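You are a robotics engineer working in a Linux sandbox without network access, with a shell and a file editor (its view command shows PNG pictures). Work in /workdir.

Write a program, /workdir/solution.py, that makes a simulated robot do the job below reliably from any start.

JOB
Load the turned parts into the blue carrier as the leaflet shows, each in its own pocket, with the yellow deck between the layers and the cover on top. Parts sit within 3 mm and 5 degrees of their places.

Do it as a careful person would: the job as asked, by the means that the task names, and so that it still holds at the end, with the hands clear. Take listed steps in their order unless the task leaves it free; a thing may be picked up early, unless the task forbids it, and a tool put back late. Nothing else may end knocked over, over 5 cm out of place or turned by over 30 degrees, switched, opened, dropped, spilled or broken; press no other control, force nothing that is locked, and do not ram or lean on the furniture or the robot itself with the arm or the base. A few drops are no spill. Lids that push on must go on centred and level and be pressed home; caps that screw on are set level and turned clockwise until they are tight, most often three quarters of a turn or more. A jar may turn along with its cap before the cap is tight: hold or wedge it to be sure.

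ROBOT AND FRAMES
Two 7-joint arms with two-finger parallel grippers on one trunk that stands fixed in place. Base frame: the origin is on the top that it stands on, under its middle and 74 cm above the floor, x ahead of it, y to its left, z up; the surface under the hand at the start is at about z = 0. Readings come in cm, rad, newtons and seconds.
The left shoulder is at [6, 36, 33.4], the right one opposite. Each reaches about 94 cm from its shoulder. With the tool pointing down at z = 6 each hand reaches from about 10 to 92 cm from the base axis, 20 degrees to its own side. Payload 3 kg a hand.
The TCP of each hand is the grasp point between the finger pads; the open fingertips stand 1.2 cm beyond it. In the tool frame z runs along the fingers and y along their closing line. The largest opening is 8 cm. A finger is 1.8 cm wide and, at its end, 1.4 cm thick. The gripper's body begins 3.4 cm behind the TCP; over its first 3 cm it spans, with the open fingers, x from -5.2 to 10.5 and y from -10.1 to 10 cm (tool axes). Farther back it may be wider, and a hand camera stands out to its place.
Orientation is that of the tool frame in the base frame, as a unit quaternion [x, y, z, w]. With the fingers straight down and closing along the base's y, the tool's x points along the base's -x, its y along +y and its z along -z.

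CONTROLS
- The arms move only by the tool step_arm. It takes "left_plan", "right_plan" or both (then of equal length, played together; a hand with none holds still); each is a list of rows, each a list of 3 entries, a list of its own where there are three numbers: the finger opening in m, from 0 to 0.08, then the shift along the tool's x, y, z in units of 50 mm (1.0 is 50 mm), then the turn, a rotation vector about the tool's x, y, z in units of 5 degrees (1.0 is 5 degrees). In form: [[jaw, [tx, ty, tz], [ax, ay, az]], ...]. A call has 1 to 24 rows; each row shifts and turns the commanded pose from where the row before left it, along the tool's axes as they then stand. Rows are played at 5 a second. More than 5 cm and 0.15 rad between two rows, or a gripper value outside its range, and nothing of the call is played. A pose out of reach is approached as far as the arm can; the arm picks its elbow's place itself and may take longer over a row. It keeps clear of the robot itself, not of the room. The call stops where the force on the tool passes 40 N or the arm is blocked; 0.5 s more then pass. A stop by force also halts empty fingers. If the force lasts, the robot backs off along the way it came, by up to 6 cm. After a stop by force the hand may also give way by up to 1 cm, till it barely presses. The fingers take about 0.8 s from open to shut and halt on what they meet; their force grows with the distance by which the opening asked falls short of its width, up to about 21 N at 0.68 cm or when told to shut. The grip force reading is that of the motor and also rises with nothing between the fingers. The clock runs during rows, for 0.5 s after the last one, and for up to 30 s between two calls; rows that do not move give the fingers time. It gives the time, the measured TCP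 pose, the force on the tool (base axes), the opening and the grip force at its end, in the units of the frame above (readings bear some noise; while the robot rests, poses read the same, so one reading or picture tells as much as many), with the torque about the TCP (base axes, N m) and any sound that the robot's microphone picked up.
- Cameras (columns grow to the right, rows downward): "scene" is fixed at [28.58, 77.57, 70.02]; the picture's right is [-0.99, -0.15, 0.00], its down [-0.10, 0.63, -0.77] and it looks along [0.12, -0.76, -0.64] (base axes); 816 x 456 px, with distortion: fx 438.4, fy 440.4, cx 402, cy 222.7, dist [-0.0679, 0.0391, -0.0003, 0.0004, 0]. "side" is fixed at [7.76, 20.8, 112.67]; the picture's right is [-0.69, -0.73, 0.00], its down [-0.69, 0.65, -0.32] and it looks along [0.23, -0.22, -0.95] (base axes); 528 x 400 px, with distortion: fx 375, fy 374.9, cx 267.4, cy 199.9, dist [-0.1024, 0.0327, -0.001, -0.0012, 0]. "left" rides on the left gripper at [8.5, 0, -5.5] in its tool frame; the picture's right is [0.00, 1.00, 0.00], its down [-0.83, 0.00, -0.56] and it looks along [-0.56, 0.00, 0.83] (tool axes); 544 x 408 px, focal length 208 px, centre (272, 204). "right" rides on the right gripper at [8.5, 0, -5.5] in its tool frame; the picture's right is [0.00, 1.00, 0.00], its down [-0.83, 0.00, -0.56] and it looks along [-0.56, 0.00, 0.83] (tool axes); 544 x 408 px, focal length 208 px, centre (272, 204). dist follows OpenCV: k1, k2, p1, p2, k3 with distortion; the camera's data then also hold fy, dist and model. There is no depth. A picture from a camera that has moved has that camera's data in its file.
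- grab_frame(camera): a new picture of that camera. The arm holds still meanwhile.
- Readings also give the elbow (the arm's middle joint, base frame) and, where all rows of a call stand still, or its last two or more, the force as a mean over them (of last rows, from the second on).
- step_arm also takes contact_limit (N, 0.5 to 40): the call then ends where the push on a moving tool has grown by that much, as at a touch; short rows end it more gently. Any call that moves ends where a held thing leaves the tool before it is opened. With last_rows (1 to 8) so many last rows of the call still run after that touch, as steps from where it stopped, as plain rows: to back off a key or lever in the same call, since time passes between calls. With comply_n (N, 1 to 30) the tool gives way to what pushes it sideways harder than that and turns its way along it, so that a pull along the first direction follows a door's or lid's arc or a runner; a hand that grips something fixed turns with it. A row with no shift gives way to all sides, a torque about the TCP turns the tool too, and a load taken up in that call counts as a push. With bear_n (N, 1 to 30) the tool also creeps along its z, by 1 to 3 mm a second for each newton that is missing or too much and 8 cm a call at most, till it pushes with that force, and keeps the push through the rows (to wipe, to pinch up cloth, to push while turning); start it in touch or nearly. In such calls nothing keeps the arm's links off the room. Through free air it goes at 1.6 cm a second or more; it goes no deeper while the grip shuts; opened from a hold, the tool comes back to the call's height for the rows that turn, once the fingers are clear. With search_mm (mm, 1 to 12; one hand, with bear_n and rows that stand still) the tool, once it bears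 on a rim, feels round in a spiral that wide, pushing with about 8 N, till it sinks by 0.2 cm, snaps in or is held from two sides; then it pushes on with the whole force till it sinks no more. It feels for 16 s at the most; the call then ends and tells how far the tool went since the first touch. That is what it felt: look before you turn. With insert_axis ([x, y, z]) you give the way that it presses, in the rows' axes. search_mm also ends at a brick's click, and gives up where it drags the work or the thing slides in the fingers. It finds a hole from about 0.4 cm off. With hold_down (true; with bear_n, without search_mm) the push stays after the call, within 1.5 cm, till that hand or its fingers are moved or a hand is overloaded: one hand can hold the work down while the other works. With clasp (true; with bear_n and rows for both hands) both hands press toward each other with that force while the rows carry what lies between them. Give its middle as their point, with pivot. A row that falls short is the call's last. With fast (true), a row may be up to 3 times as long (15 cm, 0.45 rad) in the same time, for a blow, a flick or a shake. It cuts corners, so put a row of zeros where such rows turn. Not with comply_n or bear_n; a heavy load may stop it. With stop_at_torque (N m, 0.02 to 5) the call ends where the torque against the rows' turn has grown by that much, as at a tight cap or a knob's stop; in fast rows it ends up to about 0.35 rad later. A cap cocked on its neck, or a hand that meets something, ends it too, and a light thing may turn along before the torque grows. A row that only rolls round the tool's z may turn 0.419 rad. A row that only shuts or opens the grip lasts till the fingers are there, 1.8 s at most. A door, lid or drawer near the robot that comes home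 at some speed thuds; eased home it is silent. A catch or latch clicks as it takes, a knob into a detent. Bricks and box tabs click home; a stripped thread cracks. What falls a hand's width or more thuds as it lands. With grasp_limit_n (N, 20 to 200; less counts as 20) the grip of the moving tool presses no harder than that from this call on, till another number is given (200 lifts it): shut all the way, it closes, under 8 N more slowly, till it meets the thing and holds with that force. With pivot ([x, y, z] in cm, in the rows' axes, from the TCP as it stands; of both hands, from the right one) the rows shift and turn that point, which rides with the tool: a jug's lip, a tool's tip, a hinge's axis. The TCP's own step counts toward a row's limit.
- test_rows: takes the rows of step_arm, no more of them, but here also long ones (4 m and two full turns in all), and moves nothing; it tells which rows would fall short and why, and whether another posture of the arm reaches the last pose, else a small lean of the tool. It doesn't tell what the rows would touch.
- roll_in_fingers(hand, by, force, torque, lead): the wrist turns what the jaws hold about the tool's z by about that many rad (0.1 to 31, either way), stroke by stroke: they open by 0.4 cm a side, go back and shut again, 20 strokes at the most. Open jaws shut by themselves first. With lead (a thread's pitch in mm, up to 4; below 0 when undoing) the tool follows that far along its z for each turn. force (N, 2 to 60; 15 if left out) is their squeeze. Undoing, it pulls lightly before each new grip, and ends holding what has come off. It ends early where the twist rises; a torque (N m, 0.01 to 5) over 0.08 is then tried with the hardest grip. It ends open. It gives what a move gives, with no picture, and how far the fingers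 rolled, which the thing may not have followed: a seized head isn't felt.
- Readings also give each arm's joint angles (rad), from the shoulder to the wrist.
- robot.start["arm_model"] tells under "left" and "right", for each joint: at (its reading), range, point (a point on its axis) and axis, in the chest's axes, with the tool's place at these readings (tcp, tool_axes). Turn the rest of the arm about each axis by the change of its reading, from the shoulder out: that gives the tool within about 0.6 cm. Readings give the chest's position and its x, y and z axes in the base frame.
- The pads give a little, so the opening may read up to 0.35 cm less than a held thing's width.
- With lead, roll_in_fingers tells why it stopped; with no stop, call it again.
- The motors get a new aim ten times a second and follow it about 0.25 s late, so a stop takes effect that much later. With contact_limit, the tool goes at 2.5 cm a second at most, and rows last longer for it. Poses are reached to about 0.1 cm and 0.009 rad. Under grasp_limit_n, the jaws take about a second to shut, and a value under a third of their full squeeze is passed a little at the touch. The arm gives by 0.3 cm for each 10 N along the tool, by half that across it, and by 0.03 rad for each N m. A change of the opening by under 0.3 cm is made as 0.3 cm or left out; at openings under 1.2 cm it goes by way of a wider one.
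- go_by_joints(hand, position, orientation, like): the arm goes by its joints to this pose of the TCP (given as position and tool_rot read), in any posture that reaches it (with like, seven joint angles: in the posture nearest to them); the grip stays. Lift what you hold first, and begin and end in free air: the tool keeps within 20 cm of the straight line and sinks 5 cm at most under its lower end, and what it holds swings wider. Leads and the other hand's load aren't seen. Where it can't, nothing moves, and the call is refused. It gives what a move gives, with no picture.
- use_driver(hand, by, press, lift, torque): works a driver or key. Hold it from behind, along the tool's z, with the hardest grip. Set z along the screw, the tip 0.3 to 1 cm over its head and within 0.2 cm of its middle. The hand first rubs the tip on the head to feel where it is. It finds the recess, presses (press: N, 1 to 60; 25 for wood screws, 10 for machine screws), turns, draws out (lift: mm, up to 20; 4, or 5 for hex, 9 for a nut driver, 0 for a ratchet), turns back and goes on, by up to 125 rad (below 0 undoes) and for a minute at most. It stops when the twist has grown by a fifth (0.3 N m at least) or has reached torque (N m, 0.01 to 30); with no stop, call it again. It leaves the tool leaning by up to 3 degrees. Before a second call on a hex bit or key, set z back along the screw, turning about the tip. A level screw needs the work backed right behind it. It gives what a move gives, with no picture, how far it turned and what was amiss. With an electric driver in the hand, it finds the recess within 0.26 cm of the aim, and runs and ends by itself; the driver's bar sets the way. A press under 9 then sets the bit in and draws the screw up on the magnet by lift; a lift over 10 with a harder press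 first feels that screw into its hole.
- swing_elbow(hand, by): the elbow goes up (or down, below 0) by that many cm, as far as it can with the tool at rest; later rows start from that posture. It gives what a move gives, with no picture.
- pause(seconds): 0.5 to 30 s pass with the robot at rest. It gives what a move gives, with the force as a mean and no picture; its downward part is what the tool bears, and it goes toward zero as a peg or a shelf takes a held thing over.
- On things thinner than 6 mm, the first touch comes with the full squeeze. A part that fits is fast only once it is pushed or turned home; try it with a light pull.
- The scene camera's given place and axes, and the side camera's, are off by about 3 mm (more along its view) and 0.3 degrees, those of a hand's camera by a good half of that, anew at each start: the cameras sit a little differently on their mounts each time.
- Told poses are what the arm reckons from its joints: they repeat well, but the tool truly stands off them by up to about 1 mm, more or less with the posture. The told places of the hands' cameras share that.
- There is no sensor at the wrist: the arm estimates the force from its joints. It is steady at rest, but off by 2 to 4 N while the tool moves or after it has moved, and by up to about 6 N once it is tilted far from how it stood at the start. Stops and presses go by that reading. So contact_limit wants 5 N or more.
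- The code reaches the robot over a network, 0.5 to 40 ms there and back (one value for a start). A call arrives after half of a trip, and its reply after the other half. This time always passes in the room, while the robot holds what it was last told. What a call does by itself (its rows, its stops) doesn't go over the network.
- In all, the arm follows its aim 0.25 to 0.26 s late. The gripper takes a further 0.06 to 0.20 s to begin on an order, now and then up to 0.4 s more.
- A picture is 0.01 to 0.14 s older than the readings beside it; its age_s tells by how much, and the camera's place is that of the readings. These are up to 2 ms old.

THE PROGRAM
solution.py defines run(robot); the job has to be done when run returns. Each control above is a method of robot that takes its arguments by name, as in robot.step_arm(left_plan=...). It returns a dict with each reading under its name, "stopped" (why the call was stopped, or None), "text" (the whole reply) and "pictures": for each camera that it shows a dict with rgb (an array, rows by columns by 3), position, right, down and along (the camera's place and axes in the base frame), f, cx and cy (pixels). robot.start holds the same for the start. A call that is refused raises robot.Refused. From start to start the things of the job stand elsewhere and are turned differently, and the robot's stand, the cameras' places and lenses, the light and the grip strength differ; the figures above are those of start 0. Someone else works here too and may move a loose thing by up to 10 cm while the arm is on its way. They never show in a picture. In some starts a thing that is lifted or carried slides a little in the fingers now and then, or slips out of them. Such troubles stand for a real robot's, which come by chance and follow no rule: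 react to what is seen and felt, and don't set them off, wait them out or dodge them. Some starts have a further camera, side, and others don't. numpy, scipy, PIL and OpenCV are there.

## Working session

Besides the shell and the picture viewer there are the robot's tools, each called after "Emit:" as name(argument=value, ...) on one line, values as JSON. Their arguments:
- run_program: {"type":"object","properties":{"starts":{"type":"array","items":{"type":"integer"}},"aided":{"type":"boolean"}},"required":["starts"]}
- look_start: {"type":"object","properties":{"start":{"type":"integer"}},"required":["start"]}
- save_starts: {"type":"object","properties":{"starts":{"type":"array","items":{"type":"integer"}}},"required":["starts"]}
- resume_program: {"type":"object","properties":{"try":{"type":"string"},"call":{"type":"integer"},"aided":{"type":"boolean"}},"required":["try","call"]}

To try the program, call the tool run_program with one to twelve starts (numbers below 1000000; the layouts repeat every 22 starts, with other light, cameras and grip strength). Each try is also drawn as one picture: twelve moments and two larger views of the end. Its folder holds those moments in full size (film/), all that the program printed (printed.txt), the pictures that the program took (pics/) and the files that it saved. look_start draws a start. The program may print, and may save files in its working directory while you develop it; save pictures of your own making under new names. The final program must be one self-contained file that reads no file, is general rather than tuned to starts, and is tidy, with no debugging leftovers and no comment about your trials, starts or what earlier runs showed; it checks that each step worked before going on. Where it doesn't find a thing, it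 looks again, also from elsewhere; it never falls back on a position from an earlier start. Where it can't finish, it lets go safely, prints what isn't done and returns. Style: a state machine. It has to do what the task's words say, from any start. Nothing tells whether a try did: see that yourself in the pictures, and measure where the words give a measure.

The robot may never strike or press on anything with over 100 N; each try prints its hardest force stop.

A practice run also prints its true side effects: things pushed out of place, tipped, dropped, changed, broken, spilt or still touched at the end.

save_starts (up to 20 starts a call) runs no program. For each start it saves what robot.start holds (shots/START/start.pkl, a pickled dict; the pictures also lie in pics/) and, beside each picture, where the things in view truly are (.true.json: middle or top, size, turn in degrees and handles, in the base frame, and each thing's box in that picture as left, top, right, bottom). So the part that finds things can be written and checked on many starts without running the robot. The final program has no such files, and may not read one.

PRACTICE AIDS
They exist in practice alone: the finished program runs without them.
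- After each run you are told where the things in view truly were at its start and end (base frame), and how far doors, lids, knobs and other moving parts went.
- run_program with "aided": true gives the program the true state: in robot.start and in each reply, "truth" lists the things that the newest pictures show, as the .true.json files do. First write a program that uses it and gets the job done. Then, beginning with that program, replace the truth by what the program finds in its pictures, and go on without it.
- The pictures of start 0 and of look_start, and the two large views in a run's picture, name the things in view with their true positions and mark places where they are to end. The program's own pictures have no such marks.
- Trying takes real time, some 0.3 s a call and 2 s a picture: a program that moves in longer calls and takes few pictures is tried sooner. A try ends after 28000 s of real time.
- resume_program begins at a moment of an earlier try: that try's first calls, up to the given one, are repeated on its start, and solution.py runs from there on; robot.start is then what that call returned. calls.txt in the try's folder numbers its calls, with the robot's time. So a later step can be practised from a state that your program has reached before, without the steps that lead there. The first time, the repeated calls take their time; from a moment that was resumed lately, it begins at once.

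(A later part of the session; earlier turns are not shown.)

```bash
cd /workdir && cat src/e_world.py
```

```text
# --------------------------------------------------------------------------------------------
# What is known of the table
# --------------------------------------------------------------------------------------------

WHOLE_AREA = (np.array([-12.0, -100.0]), np.array([85.0, 100.0]))
FOOT_SPHERES = np.array([*((0, 0, z, 8.2) for z in range(0, 36, 3)),
                         *((x, 0, z, 7.0) for x in (-4, -8) for z in (0, 5)),
                         *((x, y * (7.5 + x / 6), 0, 2.0) for x in range(-12, 2, 2) for y in (-1, 1))])
STAND_SPHERES = np.array([(-max(0, z - 9) / 2, 0, z, 5.5) for z in range(0, 48, 3)], float)


class World:
    """The things of the job, and what else takes up room."""

    def __init__(self, arms):
        self.arms = arms
        self.things = []
        self.fixed = np.concatenate([STAND_SPHERES, *(FOOT_SPHERES + [*arm.foot, 0] for arm in arms)])
        self.clutter = np.empty((0, 4))
        self.open_table = np.empty((0, 3))

    def other(self, arm):
        return self.arms[arm is self.arms[0]]

    def plate(self, shape):
        return next((thing for thing in self.things if thing.shape is shape), None)

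    def loose(self, shapes):
        return [thing for thing in self.things if thing.shape in shapes and not thing.seat]

    def lacks(self, shape):
        needed = sum(seat.shape is shape for layer in LAYERS for seat in layer)
        return sum(thing.shape is shape for thing in self.things) < needed

    def gauge(self):
        """The topmost plate of the carrier, which tells where the carrier is."""
        mounted = [plate for plate in map(self.plate, (COVER, DECK)) if plate and plate.seat]
        return mounted[0] if mounted else self.plate(BASE)

    def seat_pose(self, seat):
        return self.plate(BASE).pose @ seat.pose

    def occupant(self, seat):
        return next((thing for thing in self.things if thing.seat is seat), None)

    def full_layers(self):
        full = [all(map(self.occupant, layer)) for layer in LAYERS]
        return [*full, False].index(False)

    def open_seats(self):
        """The empty seats of the lowest layer that has any."""
        empty = ([seat for seat in layer if not self.occupant(seat)] for layer in LAYERS)
        return next(filter(None, empty), [])

    def put(self, thing, pose):
        """Note a thing's pose. The carrier and all that is in it move as one."""
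        thing.pose = pose
        if thing.seat:
            self.plate(BASE).pose = pose @ inverse(thing.seat.pose)
        for other in self.things:
            if other.seat:
                other.pose = self.seat_pose(other.seat)

    def is_taken(self, place, unless=()):
        """Whether the robot or a thing that is already known stands at this place."""
        for thing in self.things:
            local = np.abs(apply(inverse(thing.pose), place))
            if isinstance(thing.shape, Plate):
                inside = local[0] < thing.shape.half_length and local[1] < thing.shape.half_width
            else:
                inside = norm(local) < 3.0
            if inside and thing not in unless:
                return True
        return np.any(norm(self.fixed[:, :3] - place) < self.fixed[:, 3] + 1)

    def berth(self, arm):
        """Spheres round the other arm, which is parked. The robot may refuse to move into them."""
        other = self.other(arm)
        return np.r_[FOOT_SPHERES + [*other.foot, 1.8], other.parked_links + [0, 0, 0, 2.8]]

    def obstacles(self, arm, unless=()):
        """Spheres on all that is known to be in an arm's way."""
        things = [as_spheres(solid) for thing in self.things if thing not in unless for solid in thing.solids]
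        return np.concatenate([self.fixed, self.berth(arm) - [0, 0, 0, 1.0], *things])

    # Measuring -------------------------------------------------------------------------------

    def mask(self, view, thing):
        """The pixels in which nothing that is known hides a thing's top."""
        level = thing.solids[0][:, 2].max()
        solids = [solid for other in self.things if other is not thing for solid in other.solids]
        if isinstance(thing.shape, Plate):
            solids += thing.solids[1:]
        return view.without(np.maximum(solid, [-np.inf, -np.inf, level]) for solid in solids
                            if solid[:, 2].max() > level + 0.3)

    def measure(self, thing, view, spread=ON_TABLE, reaches=NEAR):
        """Fit a thing's pose near where it is thought to be."""
        return fit_pose(thing.shape, thing.pose, view, self.mask(view, thing), spread, reaches)

    def confirm(self, thing, views, spread=ON_TABLE, reaches=NEAR):
        """The best fit in any one of the three views that look most steeply at a thing."""
        steepest = sorted(views, key=lambda view: -view.steepness(thing.place))[:3]
        fits = [self.measure(thing, view, spread, reaches)
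                for view in steepest if view.steepness(thing.place) > 0.55]
        fits.sort(key=lambda fit: (fit.good, fit.telling, fit.merit), reverse=True)
        best = fits[0] if fits else Fit(thing.pose)
        best.second = next((fit for fit in fits[1:] if fit.telling), None)
        return best

    def track(self, thing, view):
        """Measure a thing where it should be, and tell whether it is there."""
        if thing.fallen and thing.shape in PARTS:
            points, normals, _ = thing.shape.skin
            top = apply(thing.pose, points[normals @ thing.pose[2, :3] > 0.7])
            return view.shows(thing.shape.colour, top, self.mask(view, thing), 0.7)
        for reaches in (NEAR, FAR):
            fit = self.measure(thing, view, FREE if thing.fallen else ON_TABLE, reaches)
            if fit.good:
                self.put(thing, fit.pose)
                return True
        return False

    # Taking stock ----------------------------------------------------------------------------

    def take_stock(self, views, area):
        """Bring up to date all that these views show of an area."""
        for thing in self.loose((*PARTS, DECK, COVER)):
            if np.all((area[0] < thing.place[:2]) & (thing.place[:2] < area[1])):
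                fit = self.confirm(thing, views)
                if thing.fallen or (fit.telling and not fit.sure):
                    self.things.remove(thing)
        due = {seat.shape: seat for seat in self.open_seats()}
        for shape in (COVER, DECK):
            if self.lacks(shape) and not (shape in due and self.check_seat(due[shape], views)):
                pose = self.find_plate(shape, views, area)
                if pose is not None:
                    self.things.append(Thing(shape, pose))
                elif shape in due:
                    self.add(self.find_fallen(shape, views, area))
        if self.find_carrier(views, area):
            for seat in POCKETS_OF.get(self.gauge().shape, ()):
                self.check_seat(seat, views)
        if any(map(self.lacks, PARTS)):
            sure, unsure = self.find_standing(views, area)
            self.add(sure)
            for shape in filter(self.lacks, PARTS):
                self.add(self.find_fallen(shape, views, area))
            self.add(unsure)

    def add(self, things):
        """Note as many of these things as are lacking, but no two in one place."""
        for thing in things:
            if self.lacks(thing.shape) and all(norm(other.middle - thing.middle) > 2.5
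                                               for other in self.things if other.shape in PARTS):
                self.things.append(thing)

    def find_plate(self, shape, views, area, level=0.0):
        """The pose of a plate that lies flat at that level, or None."""
        carrier = [thing for thing in self.things if thing.seat or thing.shape is BASE]
        unless = carrier if level or shape is BASE else ()
        for pose in search_plate(shape, views, area, level):
            known, trial = self.plate(shape), copy(self)
            if known and known.pose[:3, 0] @ pose[:3, 0] < 0:
                pose = pose @ spin(np.pi)
            trial.things = [copy(thing) for thing in self.things] + [Thing(shape, pose)] * (not known)
            trial.put(trial.plate(shape), pose)
            fit = trial.confirm(trial.plate(shape), views)
            if fit.good and abs(fit.pose[2, 3] - level) < 0.6 and not self.is_taken(pose[:3, 3], unless):
                return fit.pose
        return None

    def find_carrier(self, views, area):
        """Measure the carrier where it was, or else look for it. Tells whether it was found."""
        gauge = self.gauge() or Thing(BASE, np.eye(4))
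        level = gauge.seat.pose[2, 3] if gauge.seat else 0.0
        fit = self.confirm(gauge, views)
        in_place = fit.good and abs(fit.pose[2, 3] - level) < 0.6
        pose = fit.pose if in_place else self.find_plate(gauge.shape, views, area, level)
        if pose is None:
            laden = any(map(self.occupant, POCKETS_OF.get(gauge.shape, ())))
            if gauge.seat and not laden and fit.telling:
                self.things.remove(gauge)
            return False
        if gauge not in self.things:
            self.things.append(gauge)
        self.put(gauge, pose)
        return True

    def check_seat(self, seat, views):
        """Tell whether the views show a seat filled. What they show of it is noted."""
        known = self.occupant(seat)
        thing = known or Thing(seat.shape, self.seat_pose(seat), seat)
        fit = self.confirm(thing, views, FREE if isinstance(seat.shape, Plate) else LEVEL)
        miss = norm(fit.pose[:3, 3] - thing.place)
        if known:
            distance = min(norm(thing.place - view.eye) for view in views)
            filled = fit.good and miss < 0.1 + 0.017 * distance
        else:
            filled = fit.sure and miss < 0.4
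        filled &= tilt(fit.pose) < 2 * DEG
        if filled and not known:
            self.things.append(thing)
        if known and fit.telling and not filled:
            self.things.remove(thing)
        return filled

    def find_standing(self, views, area):
        """Unknown parts that stand on the table, each as the shape that fits best: sure, and unsure."""
        fits = [(self.confirm(Thing(shape, pose), views), shape) for shape in PARTS
                for pose in search_part(shape, views, area) if not self.is_taken(pose[:3, 3])]
        sure, unsure = [], []
        for fit, shape in sorted(fits, key=lambda pair: -pair[0].merit):
            part = Thing(shape, fit.pose)
            if fit.good and all(norm(part.place - better.place) > 3 for better in sure + unsure):
                (sure if fit.sure else unsure).append(part)
        return sure, unsure

    def find_fallen(self, shape, views, area):
        """Things that lie or lean anyhow, where no known thing accounts for their colour."""
        known = [solid for thing in self.things for solid in thing.solids]
        alike = [solid for thing in self.things for index, solid in enumerate(thing.solids)
                 if index or thing.shape.colour == shape.colour]
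        masks = [view.without(alike) for view in views]
        blobs = [view.colours[shape.colour] * mask for view, mask in zip(views, masks)]
        grounds = [view.ground(known) * (1 - blob) for view, blob in zip(views, blobs)]
        found = []
        for middle in search_blob(shape, views, blobs, grounds, area)[:5]:
            pose, purity = fit_blob(shape, middle, views, masks)
            thing = Thing(shape, pose, fallen=True)
            if shape not in PARTS:
                fit = self.confirm(thing, views, FREE, FAR)
                thing.pose, purity = fit.pose, float(fit.good)
            points = np.concatenate(thing.solids)
            rings = [view.without([points], 1) - view.without([points], 13) for view in views]
            isolation = np.vdot(rings, grounds) / max(np.sum(rings), 1)
            support = min([points[:, 2].min(), *(cdist(points, solid).min() for solid in known)])
            thing.note = 'p %.2f iso %.2f sup %.1f' % (purity, isolation, support)  # DEV
            self.tried = getattr(self, 'tried', []) + [(middle, thing)]  # DEV
            if purity > 0.75 and isolation > 0.65 and abs(support) < 1.2:
                found.append((purity + isolation, thing))
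        return [thing for _, thing in sorted(found, key=lambda pair: -pair[0])]

    def map_clutter(self, views):
        """Take as clutter what no view sees through to the bare table or to a known thing."""
        cell, levels = 1.5, np.arange(3, 28, 3.0)
        grid = TopView(WHOLE_AREA, cell).grid
        seen = np.zeros(grid.shape[:2], bool)
        free = np.zeros((len(levels), *seen.shape), bool)
        known = [solid for thing in self.things for solid in thing.solids]
        known += [sphere[:3] + (sphere[3] + 1) * np.r_[spokes(12), [Z]] for sphere in self.fixed]
        for view in views:
            clear = view.ground(known)
            seen |= sample(view.unhidden, view.project(grid)) > 0.5
            for index, level in enumerate(levels):
                free[index:] |= sample(clear, view.project(grid + level * Z)) > 0.5
        solid = binary_opening(~free & seen, np.ones((1, 2, 2)))
        index, row, column = np.nonzero(solid & ~binary_erosion(solid, border_value=1))
        self.clutter = as_spheres(grid[row, column] + levels[index, None] * Z, cell)
        self.open_table = grid[binary_erosion(seen & ~solid[0], iterations=5)]
```

```bash
cd /workdir && cat src/f_plan.py
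```

```text
# --------------------------------------------------------------------------------------------
# Planning
# --------------------------------------------------------------------------------------------

TRAVEL_HEIGHT = 19.0    # of the TCP: a held thing then clears the carrier's posts
APPROACH_GAP = 1.8      # how much wider than a thing the fingers are opened to take it
RELEASE_GAP = 0.9       # and to let go of it
LEAST_CLEARANCE = 0.25
REGRASP_COST = 8.0
YAWS = np.arange(0, 360, 7.5) * DEG
HALF_TURNS = np.array([0, np.pi])
PITCHES = np.array([0, 12, -12, 20, -20, 35, 45, 55]) * DEG


def clearance(tool, boxes, spheres):
    """The least distance between boxes in the tool's frame and spheres."""
    spheres = spheres[norm(spheres[:, :3] - apply(tool, -10 * Z)) < 28 + spheres[:, 3]]
    if not len(spheres):
        return np.inf
    low, high = np.array(boxes).transpose(1, 0, 2)
    local = apply(inverse(tool), spheres[:, :3])[:, None]
    return np.min(norm(local - np.clip(local, low, high)) - spheres[:, 3:])


def sphere_clearance(some, others):
    if not len(others):
        return np.inf
    return np.min(cdist(some[:, :3], others[:, :3]) - some[:, 3:] - others[:, 3])


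def hold(shape, pitch):
    """The tool's pose in the frame of an upright thing that it grips along the thing's x."""
    return make_pose((shape.grip_height + 0.4 * abs(pitch)) * Z, tool_rotation(np.pi / 2, pitch))


def pitch_to_erect(axis):
    """The pitch that stands up a held thing with this axis (in the tool's frame), and the lean left."""
    wanted = np.arctan2(axis[0], -axis[2])
    pitch = np.clip(wanted, -28 * DEG, 55 * DEG)
    return pitch, abs(wanted - pitch)


def tightness(gap):
    return max(0.0, 3 / max(gap, LEAST_CLEARANCE) - 1.2) + 4 * max(0.0, -gap)


@dataclass
class Goal:
    """A pose of the tool, which is reached from straight above with the fingers this far open."""
    arm: Arm
    tool: np.ndarray
    cost: float = 0.0
    target: object = None
    opening: float = 0.0
    posture: np.ndarray = None
    gap: float = np.inf

    @property
    def hover(self):
        return at_height(self.tool, max(TRAVEL_HEIGHT, self.tool[2, 3]))

    def room(self, boxes, links, spheres):
        """The least distance from spheres to the hand on its way down, and to the arm's links."""
        foreign = spheres[norm(spheres[:, :2] - self.arm.foot[:2]) > 13]
        way = (self.hover, shifted(self.tool, 4 * Z), self.tool)
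        return min(sphere_clearance(links, foreign), *(clearance(tool, boxes, spheres) for tool in way))

    def is_like(self, other):
        change = difference(self.tool, other.tool)
        return self.arm is other.arm and norm(change[:3]) < 3 and norm(change[3:]) < 30 * DEG


class Planner:
    """Chooses among poses of the tool by reach, room and what has already failed."""

    def __init__(self, world):
        self.world = world
        self.failed = []

    def failures(self, goal):
        return sum(map(goal.is_like, self.failed))

    def best(self, goals, opening, floor=0.0, unless=()):
        """The cheapest of one arm's goals that it reaches with room for the hand, or None."""
        boxes = [*HAND_BOXES, *finger_boxes(opening)]
        outline = np.concatenate([corners(box) for box in boxes])
        goals = [goal for goal in goals if apply(goal.tool, outline)[:, 2].min() > floor + 0.1]
        if not goals:
            return None
        arm = goals[0].arm
        low, low_reached = arm.chain.solve([goal.tool for goal in goals])
        high, high_reached = arm.chain.solve([goal.hover for goal in goals], low)
        slack = np.minimum(np.minimum(low, high) - arm.chain.low, arm.chain.high - np.maximum(low, high))
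        costs = np.array([goal.cost + 4 * self.failures(goal) for goal in goals])
        costs += 0.2 * np.abs(high - arm.posture).max(axis=1) + 4 * np.maximum(0.35 - slack.min(axis=1), 0)
        obstacles = self.world.obstacles(arm, unless)
        obstacles = obstacles[obstacles[:, 2] + obstacles[:, 3] > floor + 0.2]
        best = None
        for index in np.argsort(costs):
            if best and costs[index] >= best.cost:
                break
            if not (low_reached[index] and high_reached[index]):
                continue
            goal, links = goals[index], np.r_[arm.chain.links(high[index]), arm.chain.links(low[index])]
            goal.gap = goal.room(boxes, links, obstacles)
            if goal.gap < LEAST_CLEARANCE:
                continue
            goal.gap = min(goal.gap, goal.room(boxes, links, self.world.berth(arm)))
            clutter_gap = min(sphere_clearance(links[-7:], self.world.clutter),
                              clearance(goal.tool, boxes, self.world.clutter))
            goal.cost = costs[index] + tightness(goal.gap) + tightness(max(clutter_gap, 0))
            goal.opening, goal.posture = opening, high[index]
            goal.gaps = goal.gap, clutter_gap  # DEV
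            if not best or goal.cost < best.cost:
                best = goal
        return best

    def viewpoint(self, arm, place, offset):
        """A pose from which the hand's camera sees a place, from about that far to the side."""
        goals = []
        steps = np.arange(-24, 25, 6)
        for x, y, yaw, pitch in product(steps, steps, (-60, 0, 60), (0, 25, 50)):
            point = np.array([place[0] + x, place[1] + y, TRAVEL_HEIGHT + 3])
            tool = make_pose(point, tool_rotation(heading(point - arm.foot) + yaw * DEG, pitch * DEG))
            eye = apply(tool, CAMERA_PLACE)
            off_centre = np.arccos(unit(place - eye) @ tool[:3, :3] @ CAMERA_BEST_GAZE)
            if off_centre < 25 * DEG:
                goals.append(Goal(arm, tool, norm((eye - place - offset)[:2]) / 4 + 5 * off_centre))
        return self.best(goals, 8.0)

    def grasp(self, arm, thing, pitch):
        """The best way for an arm to take a thing with the hand at this pitch."""
        shape = thing.shape
        stretch = max(0.0, norm(thing.place - arm.foot) - 62) / 6
        if thing.fallen and shape in PARTS:
            middle = apply(thing.pose, shape.steps[0][1] / 2 * Z)
            yaws = YAWS if tilt(thing.pose) < 15 * DEG else heading(thing.pose[:3, 2]) + HALF_TURNS
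            goals = []
            for yaw, end in product(yaws, (1, -1) if len(shape.steps) == 1 else (1,)):
                axis, rotation = end * thing.pose[:3, 2], tool_rotation(yaw, pitch)
                lean = pitch_to_erect(axis @ rotation)[1]
                goals.append(Goal(arm, make_pose(middle + 0.8 * axis + 0.3 * Z, rotation),
                                  stretch + 20 * max(0.0, lean - 15 * DEG), thing))
            return self.best(goals, 2 * shape.radius + APPROACH_GAP, unless=[thing])
        goals = [Goal(arm, thing.pose @ spin(angle) @ hold(shape, pitch), stretch, thing)
                 for angle in (YAWS if shape in PARTS else HALF_TURNS)]
        return self.best(goals, shape.grip_width + APPROACH_GAP, unless=[thing])

    def next_grasp(self, things, idle_arm=None):
        """The best of all grasps of these things, counting what it takes to seat them."""
        best = None
        for pitch, arm, shape in product(PITCHES, self.world.arms, (*PARTS, DECK, COVER)):
            awkwardness = (arm is idle_arm) + bool(pitch) + max(4 * pitch, -9 * pitch)
            if best and best.cost < awkwardness + 1.0:
                continue
            goals = [self.grasp(arm, thing, pitch) for thing in things if thing.shape is shape]
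            goal = min(filter(None, goals), key=lambda goal: goal.cost, default=None)
            if goal:
                due = any(seat.shape is shape for seat in self.world.open_seats())
                if due and not (goal.target.fallen and shape in PARTS):
                    seating = self.seating(arm, goal.target, inverse(hold(shape, pitch)))
                    goal.cost += REGRASP_COST * (not seating)
                goal.cost += awkwardness
                if not best or goal.cost < best.cost:
                    best = goal
        return best

    def hemmed_in(self):
        """The loose parts that will be hard to get at once the carrier is full."""
        later, base = copy(self.world), self.world.plate(BASE)
        later.things = [base, *(Thing(seat.shape, later.seat_pose(seat), seat)
                                for layer in LAYERS[:3] for seat in layer)]
        parts = [part for part in self.world.loose(PARTS) if norm(part.place - base.place) < 26]
        grasps = [Planner(later).next_grasp([part]) for part in parts]
        return [part for part, grasp in zip(parts, grasps) if not grasp or grasp.gap < 0.6]

    def seating(self, arm, thing, in_hand):
        """The best open seat for a held thing, and the tool's pose there."""
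        if tilt(in_hand) < 150 * DEG:
            return None
        shape, gauge, other = thing.shape, self.world.gauge(), self.world.other(arm)
        goals = []
        for seat, angle in product(self.world.open_seats(), YAWS if shape in PARTS else HALF_TURNS):
            if seat.shape is shape:
                tool = self.world.seat_pose(seat) @ spin(angle) @ inverse(in_hand)
                behind_fingers = (gauge.place - tool[:3, 3]) @ tool[:3, 0] < -2
                goals.append(Goal(arm, tool, 0.4 * behind_fingers + 2.5 * other.works_at(tool[:3, 3]), seat))
        floor = gauge.place[2] + gauge.shape.thickness
        return self.best(goals, shape.grip_width + RELEASE_GAP, floor, [thing])

    def setting_down(self, arm, thing, in_hand, near):
        """A pose for setting a held thing on the table, where an arm can take it on to its seat."""
        spots = self.world.open_table[arm.works_at(self.world.open_table)]
        others = np.concatenate([self.world.obstacles(arm, [thing]), self.world.clutter])
        others = others[others[:, 2] < 4] * [1, 1, 0, 1]
        room = np.min(cdist(spots, others[:, :3]) - others[:, 3], axis=1)
        shared = np.all([taker.works_at(spots) for taker in self.world.arms], axis=0)
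        costs = np.maximum(12 - room, 0) / 2 + norm(spots - near[:3, 3]) / 20 - shared
        spots = spots[[index for index in np.argsort(costs) if room[index] > 5]]
        if thing.shape not in PARTS:
            spots = np.r_[[near[:3, 3] * [1, 1, 0]], spots]
        pitch = pitch_to_erect(in_hand[:3, 2])[0]
        body = apply(in_hand, thing.shape.solids[0])
        while len(spots):
            goals = []
            for yaw in heading(near[:3, 1]) + YAWS:
                rotation = tool_rotation(yaw, pitch)
                points = body @ rotation.T
                tool = make_pose(spots[0] - [*points.mean(axis=0)[:2], points[:, 2].min()], rotation)
                if clearance(tool @ in_hand, [thing.shape.box], others) > 0.5:
                    goals.append(Goal(arm, tool))
            goal = self.best(goals, min(arm.width + APPROACH_GAP, 8.0), unless=[thing])
            if goal and thing.shape not in PARTS:
                return goal
            onward = goal and self.next_grasp([Thing(thing.shape, make_pose(spots[0]))])
            if onward and onward.cost < REGRASP_COST:
                return goal
            spots = spots[norm(spots - spots[0]) > 8]
        return None

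    def route(self, arm, pose, posture, held=None):
        """Legs (pose, posture) by which the arm can swing to a pose, the clearest of a few."""
        boxes = [*HAND_BOXES, *finger_boxes(arm.width)]
        if held:
            points = apply(inverse(arm.pose), np.concatenate(held.solids))
            boxes.append((points.min(axis=0), points.max(axis=0)))
        obstacles = np.concatenate([self.world.obstacles(arm, [held]), self.world.clutter])
        halfway = (arm.posture + posture) / 2
        turned = arm.chain.forward(halfway)[0][0]
        outward = unit((turned[:3, 3] - arm.foot) * [1, 1, 0])
        middle = (arm.pose[:3, 3] + pose[:3, 3]) / 2
        radius = max((middle - arm.foot) @ outward, 36.0)
        vias = [make_pose(arm.foot + radius * outward + (middle[2] + rise) * Z, turned[:3, :3])
                for rise in (1, 7, 14)]
        routes = [[(via, via_posture), (pose, posture)]
                  for via, via_posture, reached in zip(vias, *arm.chain.solve(vias, halfway)) if reached]
        if norm(turned[:3, 3] - middle) < 12 or not routes:
            routes.insert(0, [(pose, posture)])
        wanted = min(2.0, *(clearance(end, boxes, obstacles) - 0.3 for end in (arm.pose, pose)))
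        gaps = []
        for legs in routes:
            postures = [arm.posture] + [leg[1] for leg in legs]
            way = np.concatenate([np.linspace(a, b, 12) for a, b in zip(postures, postures[1:])])
            gaps.append(min(clearance(tool, boxes, obstacles) for tool in arm.chain.forward(way)[0]))
            if gaps[-1] >= max(wanted, LEAST_CLEARANCE):
                break
        return routes[int(np.argmax(gaps))]
```

```bash
cd /workdir && cat src/g_job.py
```

```text
# --------------------------------------------------------------------------------------------
# The job
# --------------------------------------------------------------------------------------------

SURVEY_POSES = np.array([(60 * DEG, 40.0, 33.0, 30 * DEG),      # bearing, radius, height, pitch
                         (28 * DEG, 50.0, 33.0, 15 * DEG),
                         (-5 * DEG, 47.0, 33.0, 25 * DEG),
                         (-52 * DEG, 37.0, 33.0, 30 * DEG)])
SEATED_WITHIN = 0.25
MOST_SURVEYS = 4        # and steps, since a thing was last seated
MOST_STEPS = 90


class State(Enum):
    BEGIN = auto()
    SURVEY = auto()
    SEARCH = auto()
    CHOOSE = auto()
    APPROACH = auto()
    GRASP = auto()
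    CARRY = auto()
    ALIGN = auto()
    INSERT = auto()
    RELEASE = auto()
    SET_DOWN = auto()
    LOST = auto()
    CHECK = auto()
    FINISH = auto()


class Job:
    """The state machine: each state has a method of its name, which returns the next state."""

    def __init__(self, robot):
        self.arms = [Arm(robot, "left"), Arm(robot, "right")]
        self.world = World(self.arms)
        self.planner = Planner(self.world)
        self.thing = None       # the thing that is being worked on
        self.goal = None        # where the tool is to go next
        self.in_hand = None     # the thing's pose in the tool's frame while it is held
        self.grip_width = 0.0   # how far the fingers are open on it
        self.origin = None      # the pose that it was taken from
        self.doubt = None       # the place that is to be searched
        self.checked = 0        # how many layers were seen to be complete
        self.misses = 0         # how often the held thing has missed its seat
        self.surveys = 0

    def run(self):
        state, most_seated, steps = State.BEGIN, 0, 0
        while state is not State.FINISH and steps < MOST_STEPS:
            state = getattr(self, state.name.lower())()
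            steps += 1
            seated = sum(bool(thing.seat) for thing in self.world.things)
            if seated > most_seated:
                most_seated, steps, self.surveys = seated, 0, 0
        self.finish()

    # Helpers ---------------------------------------------------------------------------------

    def load(self, arm):
        """What an arm holds, with its pose brought up to date."""
        if self.in_hand is None or arm is not self.arm:
            return None
        self.thing.pose = arm.pose @ self.in_hand
        return self.thing

    def still_held(self):
        return abs(self.arm.width - self.grip_width + 0.1) < 0.45

    def rise(self, arm, height=TRAVEL_HEIGHT):
        return arm.pose[2, 3] > height - 0.5 or arm.move(at_height(arm.aim, height))

    def swing(self, arm, pose, posture=None):
        """Rise, and go to a pose over the things. Tells whether the arm got there."""
        if posture is None:
            posture = arm.chain.solve(pose)[0][0]
        self.rise(arm)
        return all(arm.swing(*leg) for leg in self.planner.route(arm, pose, posture, self.load(arm)))

    def park(self, arm):
        return norm(difference(arm.pose, arm.parking)) < 1.0 or self.swing(arm, arm.parking)

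    def travel(self, arm, pose, posture=None):
        """Swing an arm to a pose, once the other one is out of its way."""
        return self.park(self.world.other(arm)) and self.swing(arm, pose, posture)

    def give_up_goal(self, then):
        """Back off from a goal that could not be reached, so that another one is tried."""
        if self.in_hand is not None and not self.still_held():
            return State.LOST
        self.planner.failed.append(self.goal)
        self.rise(self.arm)
        return then

    def search_at(self, place):
        self.doubt = place
        return State.SEARCH

    def look_round(self, place):
        """Take stock round a place, seen from three sides."""
        arm = min(self.arms, key=lambda arm: abs(norm((place - arm.foot)[:2]) - 42) - 15 * (arm is self.arm))
        self.rise(arm)
        arm.set_jaw(8.0)
        self.arm, views = arm, []
        for angle in heading(place - arm.foot) + np.array([-70, 180, 70]) * DEG:
            goal = self.planner.viewpoint(arm, place, 14 * turn(angle * Z) @ X)
            if goal and self.travel(arm, goal.tool, goal.posture):
                views.append(arm.look())
        self.world.take_stock(views, (place[:2] - 26, place[:2] + 26))

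    def look_at_load(self):
        """Take a view and note how the held thing lies in the fingers. Gives None if it is gone."""
        view = self.arm.look()
        if not self.still_held():
            return None
        self.thing.pose = find_held(self.load(self.arm), view)
        self.in_hand = inverse(view.tool) @ self.thing.pose
        return view

    def seated_tool(self):
        """The tool's pose at which the held thing is in its seat, with the least turn from now."""
        seat = self.world.seat_pose(self.goal.target)
        held = inverse(seat) @ self.arm.aim @ self.in_hand
        yaw = heading(held[:3, 0])
        if self.thing.shape not in PARTS:
            yaw -= wrap(yaw, np.pi)
        return seat @ spin(yaw) @ inverse(self.in_hand)

    def aside(self, distance):
        """A shift that lets the camera see past a held plate."""
        return distance * unit(np.cross(self.goal.tool[:3, 1], Z)) * (self.thing.shape not in PARTS)

    def missed(self):
        """Back off from the seat, to try once more or else to take the thing anew."""
        if not self.still_held():
            return State.LOST
        self.misses += 1
        self.arm.feel(at_height(self.arm.aim, TRAVEL_HEIGHT), force=25.0)
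        return State.CARRY if self.misses < 3 else State.SET_DOWN

    def let_go(self, gap):
        self.load(self.arm)
        self.in_hand = None
        self.arm.set_jaw(self.arm.width + gap)
        self.arm.move(shifted(self.arm.aim, 3 * Z), step=1.0)
        self.rise(self.arm)

    # States ----------------------------------------------------------------------------------

    def begin(self):
        """Bring both hands up and back."""
        for arm in self.arms:
            self.rise(arm, 33.0)
            offset = (arm.pose[:3, 3] - arm.foot) * [1, 1, 0]
            arm.move(shifted(arm.aim, -max(0.0, norm(offset) - 45) * unit(offset)), step=4.5)
        return State.SURVEY

    def survey(self):
        """Look over the whole table with both hands, each time from other places."""
        if self.surveys == MOST_SURVEYS:
            return State.FINISH
        change = np.array([12 * DEG, -4.0, 0, 0]) * (0, 1, -1, 0.5)[self.surveys]
        self.surveys += 1
        views = []
        for arm in (self.arm, self.world.other(self.arm)):
            self.rise(arm)
            arm.set_jaw(8.0)
            own = [arm.look() for pose in SURVEY_POSES + change if self.travel(arm, arm.posed(*pose))]
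            arm.calibrate(own)
            views += own
        self.world.take_stock(views, WHOLE_AREA)
        if not self.world.gauge():
            return State.SURVEY
        self.world.map_clutter(views)
        fallen = [thing for thing in self.world.things if thing.fallen]
        return self.search_at(fallen[0].place) if fallen else State.CHOOSE

    def search(self):
        """Look closely at a place where something is not as it should be."""
        self.look_round(self.doubt)
        return State.SURVEY if any(map(self.world.lacks, (*PARTS, DECK, COVER))) else State.CHOOSE

    def choose(self):
        """Pick the next thing: a fallen one, or one for the lowest open layer, or one in the way."""
        world = self.world
        self.checked = min(self.checked, world.full_layers())
        if self.checked < world.full_layers():
            return State.CHECK
        seats = world.open_seats()
        if not seats:
            return State.FINISH
        fallen = [thing for thing in world.things if thing.fallen]
        wanted = world.loose([seat.shape for seat in seats])
        neighbours = [part for part in world.loose(PARTS)
                      if any(norm(part.place - thing.place) < 16 for thing in wanted)]
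        for things in (fallen, self.planner.hemmed_in(), wanted, neighbours):
            self.goal = self.planner.next_grasp(things, world.other(self.arm))
            if self.goal:
                self.arm, self.thing, self.misses = self.goal.arm, self.goal.target, 0
                return State.APPROACH
        return State.SURVEY

    def approach(self):
        """Go over the thing and see whether it is still there."""
        arm, thing, goal = self.arm, self.thing, self.goal
        arm.set_jaw(goal.opening)
        if not self.travel(arm, goal.hover, goal.posture):
            return self.give_up_goal(State.CHOOSE)
        planned = thing.pose
        if not self.world.track(thing, arm.look()) and not (thing.fallen and self.planner.failures(goal)):
            return self.give_up_goal(self.search_at(thing.place))
        change = difference(thing.pose, planned) * [1, 1, 0, 0, 0, thing.shape not in PARTS]
        goal.tool = displaced(goal.tool, change)
        return State.GRASP if norm(change) < 1.0 else State.CHOOSE

    def grasp(self):
        """Go down round the thing, see that it is between the fingers, grip it and lift it."""
        arm, thing, goal = self.arm, self.thing, self.goal
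        closing = goal.tool[:3, 1]
        if not arm.move(shifted(goal.tool, 5 * unit(Z - closing[2] * closing))):
            return self.give_up_goal(State.CHOOSE)
        if not arm.feel(goal.tool):
            return self.give_up_goal(self.search_at(thing.place))
        view = arm.look()
        if not thing.fallen and view.steepness(apply(thing.pose, 2 * thing.shape.middle)) > 0.3:
            fit = self.world.measure(thing, view, LEVEL if thing.shape in PARTS else ON_TABLE)
            if fit.good and norm(difference(fit.pose, thing.pose)) < 0.5:
                thing.pose = displaced(thing.pose, difference(fit.pose, thing.pose) / 2)
            elif not self.planner.failures(goal):
                return self.give_up_goal(State.APPROACH)
        self.grip_width, self.origin = goal.opening - APPROACH_GAP, thing.pose
        arm.set_jaw(0.0)
        if not self.still_held():
            arm.set_jaw(goal.opening)
            return self.give_up_goal(self.search_at(thing.place))
        self.in_hand = inverse(arm.pose) @ thing.pose
        if thing.shape in (SPACER, BUSH):
            other_way_up = self.in_hand @ make_pose(thing.shape.height * Z, turn(np.pi * X))
            self.in_hand = min(self.in_hand, other_way_up, key=lambda pose: pitch_to_erect(pose[:3, 2])[1])
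        self.in_hand[1, 3] = 0.0
        if arm.move(shifted(arm.aim, 2 * Z), step=0.7):
            self.rise(arm, TRAVEL_HEIGHT + 6 * (thing.fallen and thing.shape not in PARTS))
        if not self.still_held():
            return State.LOST
        return State.SET_DOWN if thing.fallen and thing.shape in PARTS else State.CARRY

    def carry(self):
        """Take the held thing over a seat, and see where the carrier is now."""
        arm, world = self.arm, self.world
        self.goal = self.planner.seating(arm, self.thing, self.in_hand)
        if not self.goal:
            return State.SET_DOWN
        if not self.travel(arm, shifted(self.goal.hover, self.aside(6.0)), self.goal.posture):
            return self.give_up_goal(self.missed())
        view = self.look_at_load()
        if not view:
            return State.LOST
        gauge = world.gauge()
        planned = gauge.place
        if not world.track(gauge, view):
            return self.give_up_goal(self.missed())
        return State.ALIGN if norm(gauge.place - planned) < 1.0 else State.CARRY

    def align(self):
        """Lower the thing to just above its seat, and measure both once more from close by."""
        arm, gauge = self.arm, self.world.gauge()
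        above = (self.goal.target.depth + 1.2) * Z + self.aside(3.0)
        if not arm.feel(shifted(self.seated_tool(), above)):
            return self.missed()
        view = self.look_at_load()
        if not view:
            return State.LOST
        fit = self.world.measure(gauge, view)
        if fit.good:
            self.world.put(gauge, fit.pose)
        return self.missed() if fit.telling and fit.share < 0.3 else State.INSERT

    def insert(self):
        """Feel the thing down into its seat; if it bears on the rim, feel round for the way in."""
        arm, home = self.arm, self.seated_tool()
        for height, step in ((self.goal.target.depth + 0.3, 0.5), (0.3, 0.3), (-0.4, 0.15)):
            if not arm.feel(shifted(home, height * Z), step=step):
                break
        if self.still_held() and arm.pose[2, 3] - home[2, 3] > SEATED_WITHIN:
            arm.feel_round()
        seated = self.still_held() and arm.pose[2, 3] - home[2, 3] < SEATED_WITHIN
        return State.RELEASE if seated else self.missed()

    def release(self):
        """Let go, and see that the thing stays in its seat."""
        world, thing, seat = self.world, self.thing, self.goal.target
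        self.let_go(RELEASE_GAP)
        view = self.arm.look()
        thing.seat, thing.fallen = seat, False
        world.put(thing, world.seat_pose(seat))
        if thing.shape in PARTS:
            world.track(world.gauge(), view)
        return State.CHOOSE if world.check_seat(seat, [view]) else self.search_at(thing.place)

    def set_down(self):
        """Stand the held thing on a free spot, to take it anew from there."""
        arm, thing = self.arm, self.load(self.arm)
        self.goal = self.planner.setting_down(arm, thing, self.in_hand, self.origin)
        if not self.goal:
            return State.FINISH
        if not self.travel(arm, self.goal.hover, self.goal.posture):
            return self.give_up_goal(State.SET_DOWN)
        if not arm.feel(shifted(self.goal.tool, 2.5 * Z)):
            return self.give_up_goal(State.SET_DOWN)
        arm.feel(shifted(self.goal.tool, -0.5 * Z), force=7.0, step=0.3)
        if not self.still_held():
            return State.LOST
        self.let_go(APPROACH_GAP)
        thing.pose = make_pose(thing.place * [1, 1, 0]) @ spin(heading(thing.pose[:3, 0]))
        thing.fallen = False
        if not self.world.track(thing, arm.look()):
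            return self.search_at(thing.place)
        return self.search_at(self.world.gauge().place) if self.misses else State.CHOOSE

    def lost(self):
        """The thing has slipped out of the fingers: look for it below them."""
        self.in_hand = None
        self.world.things.remove(self.thing)
        self.arm.set_jaw(self.arm.width + RELEASE_GAP)
        return self.search_at(at_height(self.arm.pose, 3.0)[:3, 3])

    def check(self):
        """See that all of a layer is in place, before anything covers it."""
        self.look_round(self.world.gauge().place + 3 * Z)
        self.checked = min(self.checked + 1, self.world.full_layers())
        return State.CHOOSE

    def finish(self):
        """Put down what is still held, take the hands away, and tell how the job stands."""
        if self.in_hand is not None:
            self.arm.feel(at_height(self.arm.aim, 2.0))
            self.let_go(RELEASE_GAP)
        for arm in self.arms:
            self.park(arm)
        if self.checked == len(LAYERS):
            print("The carrier is loaded and covered.")
        else:
            missing = [seat.shape.name for layer in LAYERS for seat in layer if not self.world.occupant(seat)]
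            print("Not done. Not seen in the carrier:", ", ".join(missing))


def run(robot):
    Job(robot).run()
```

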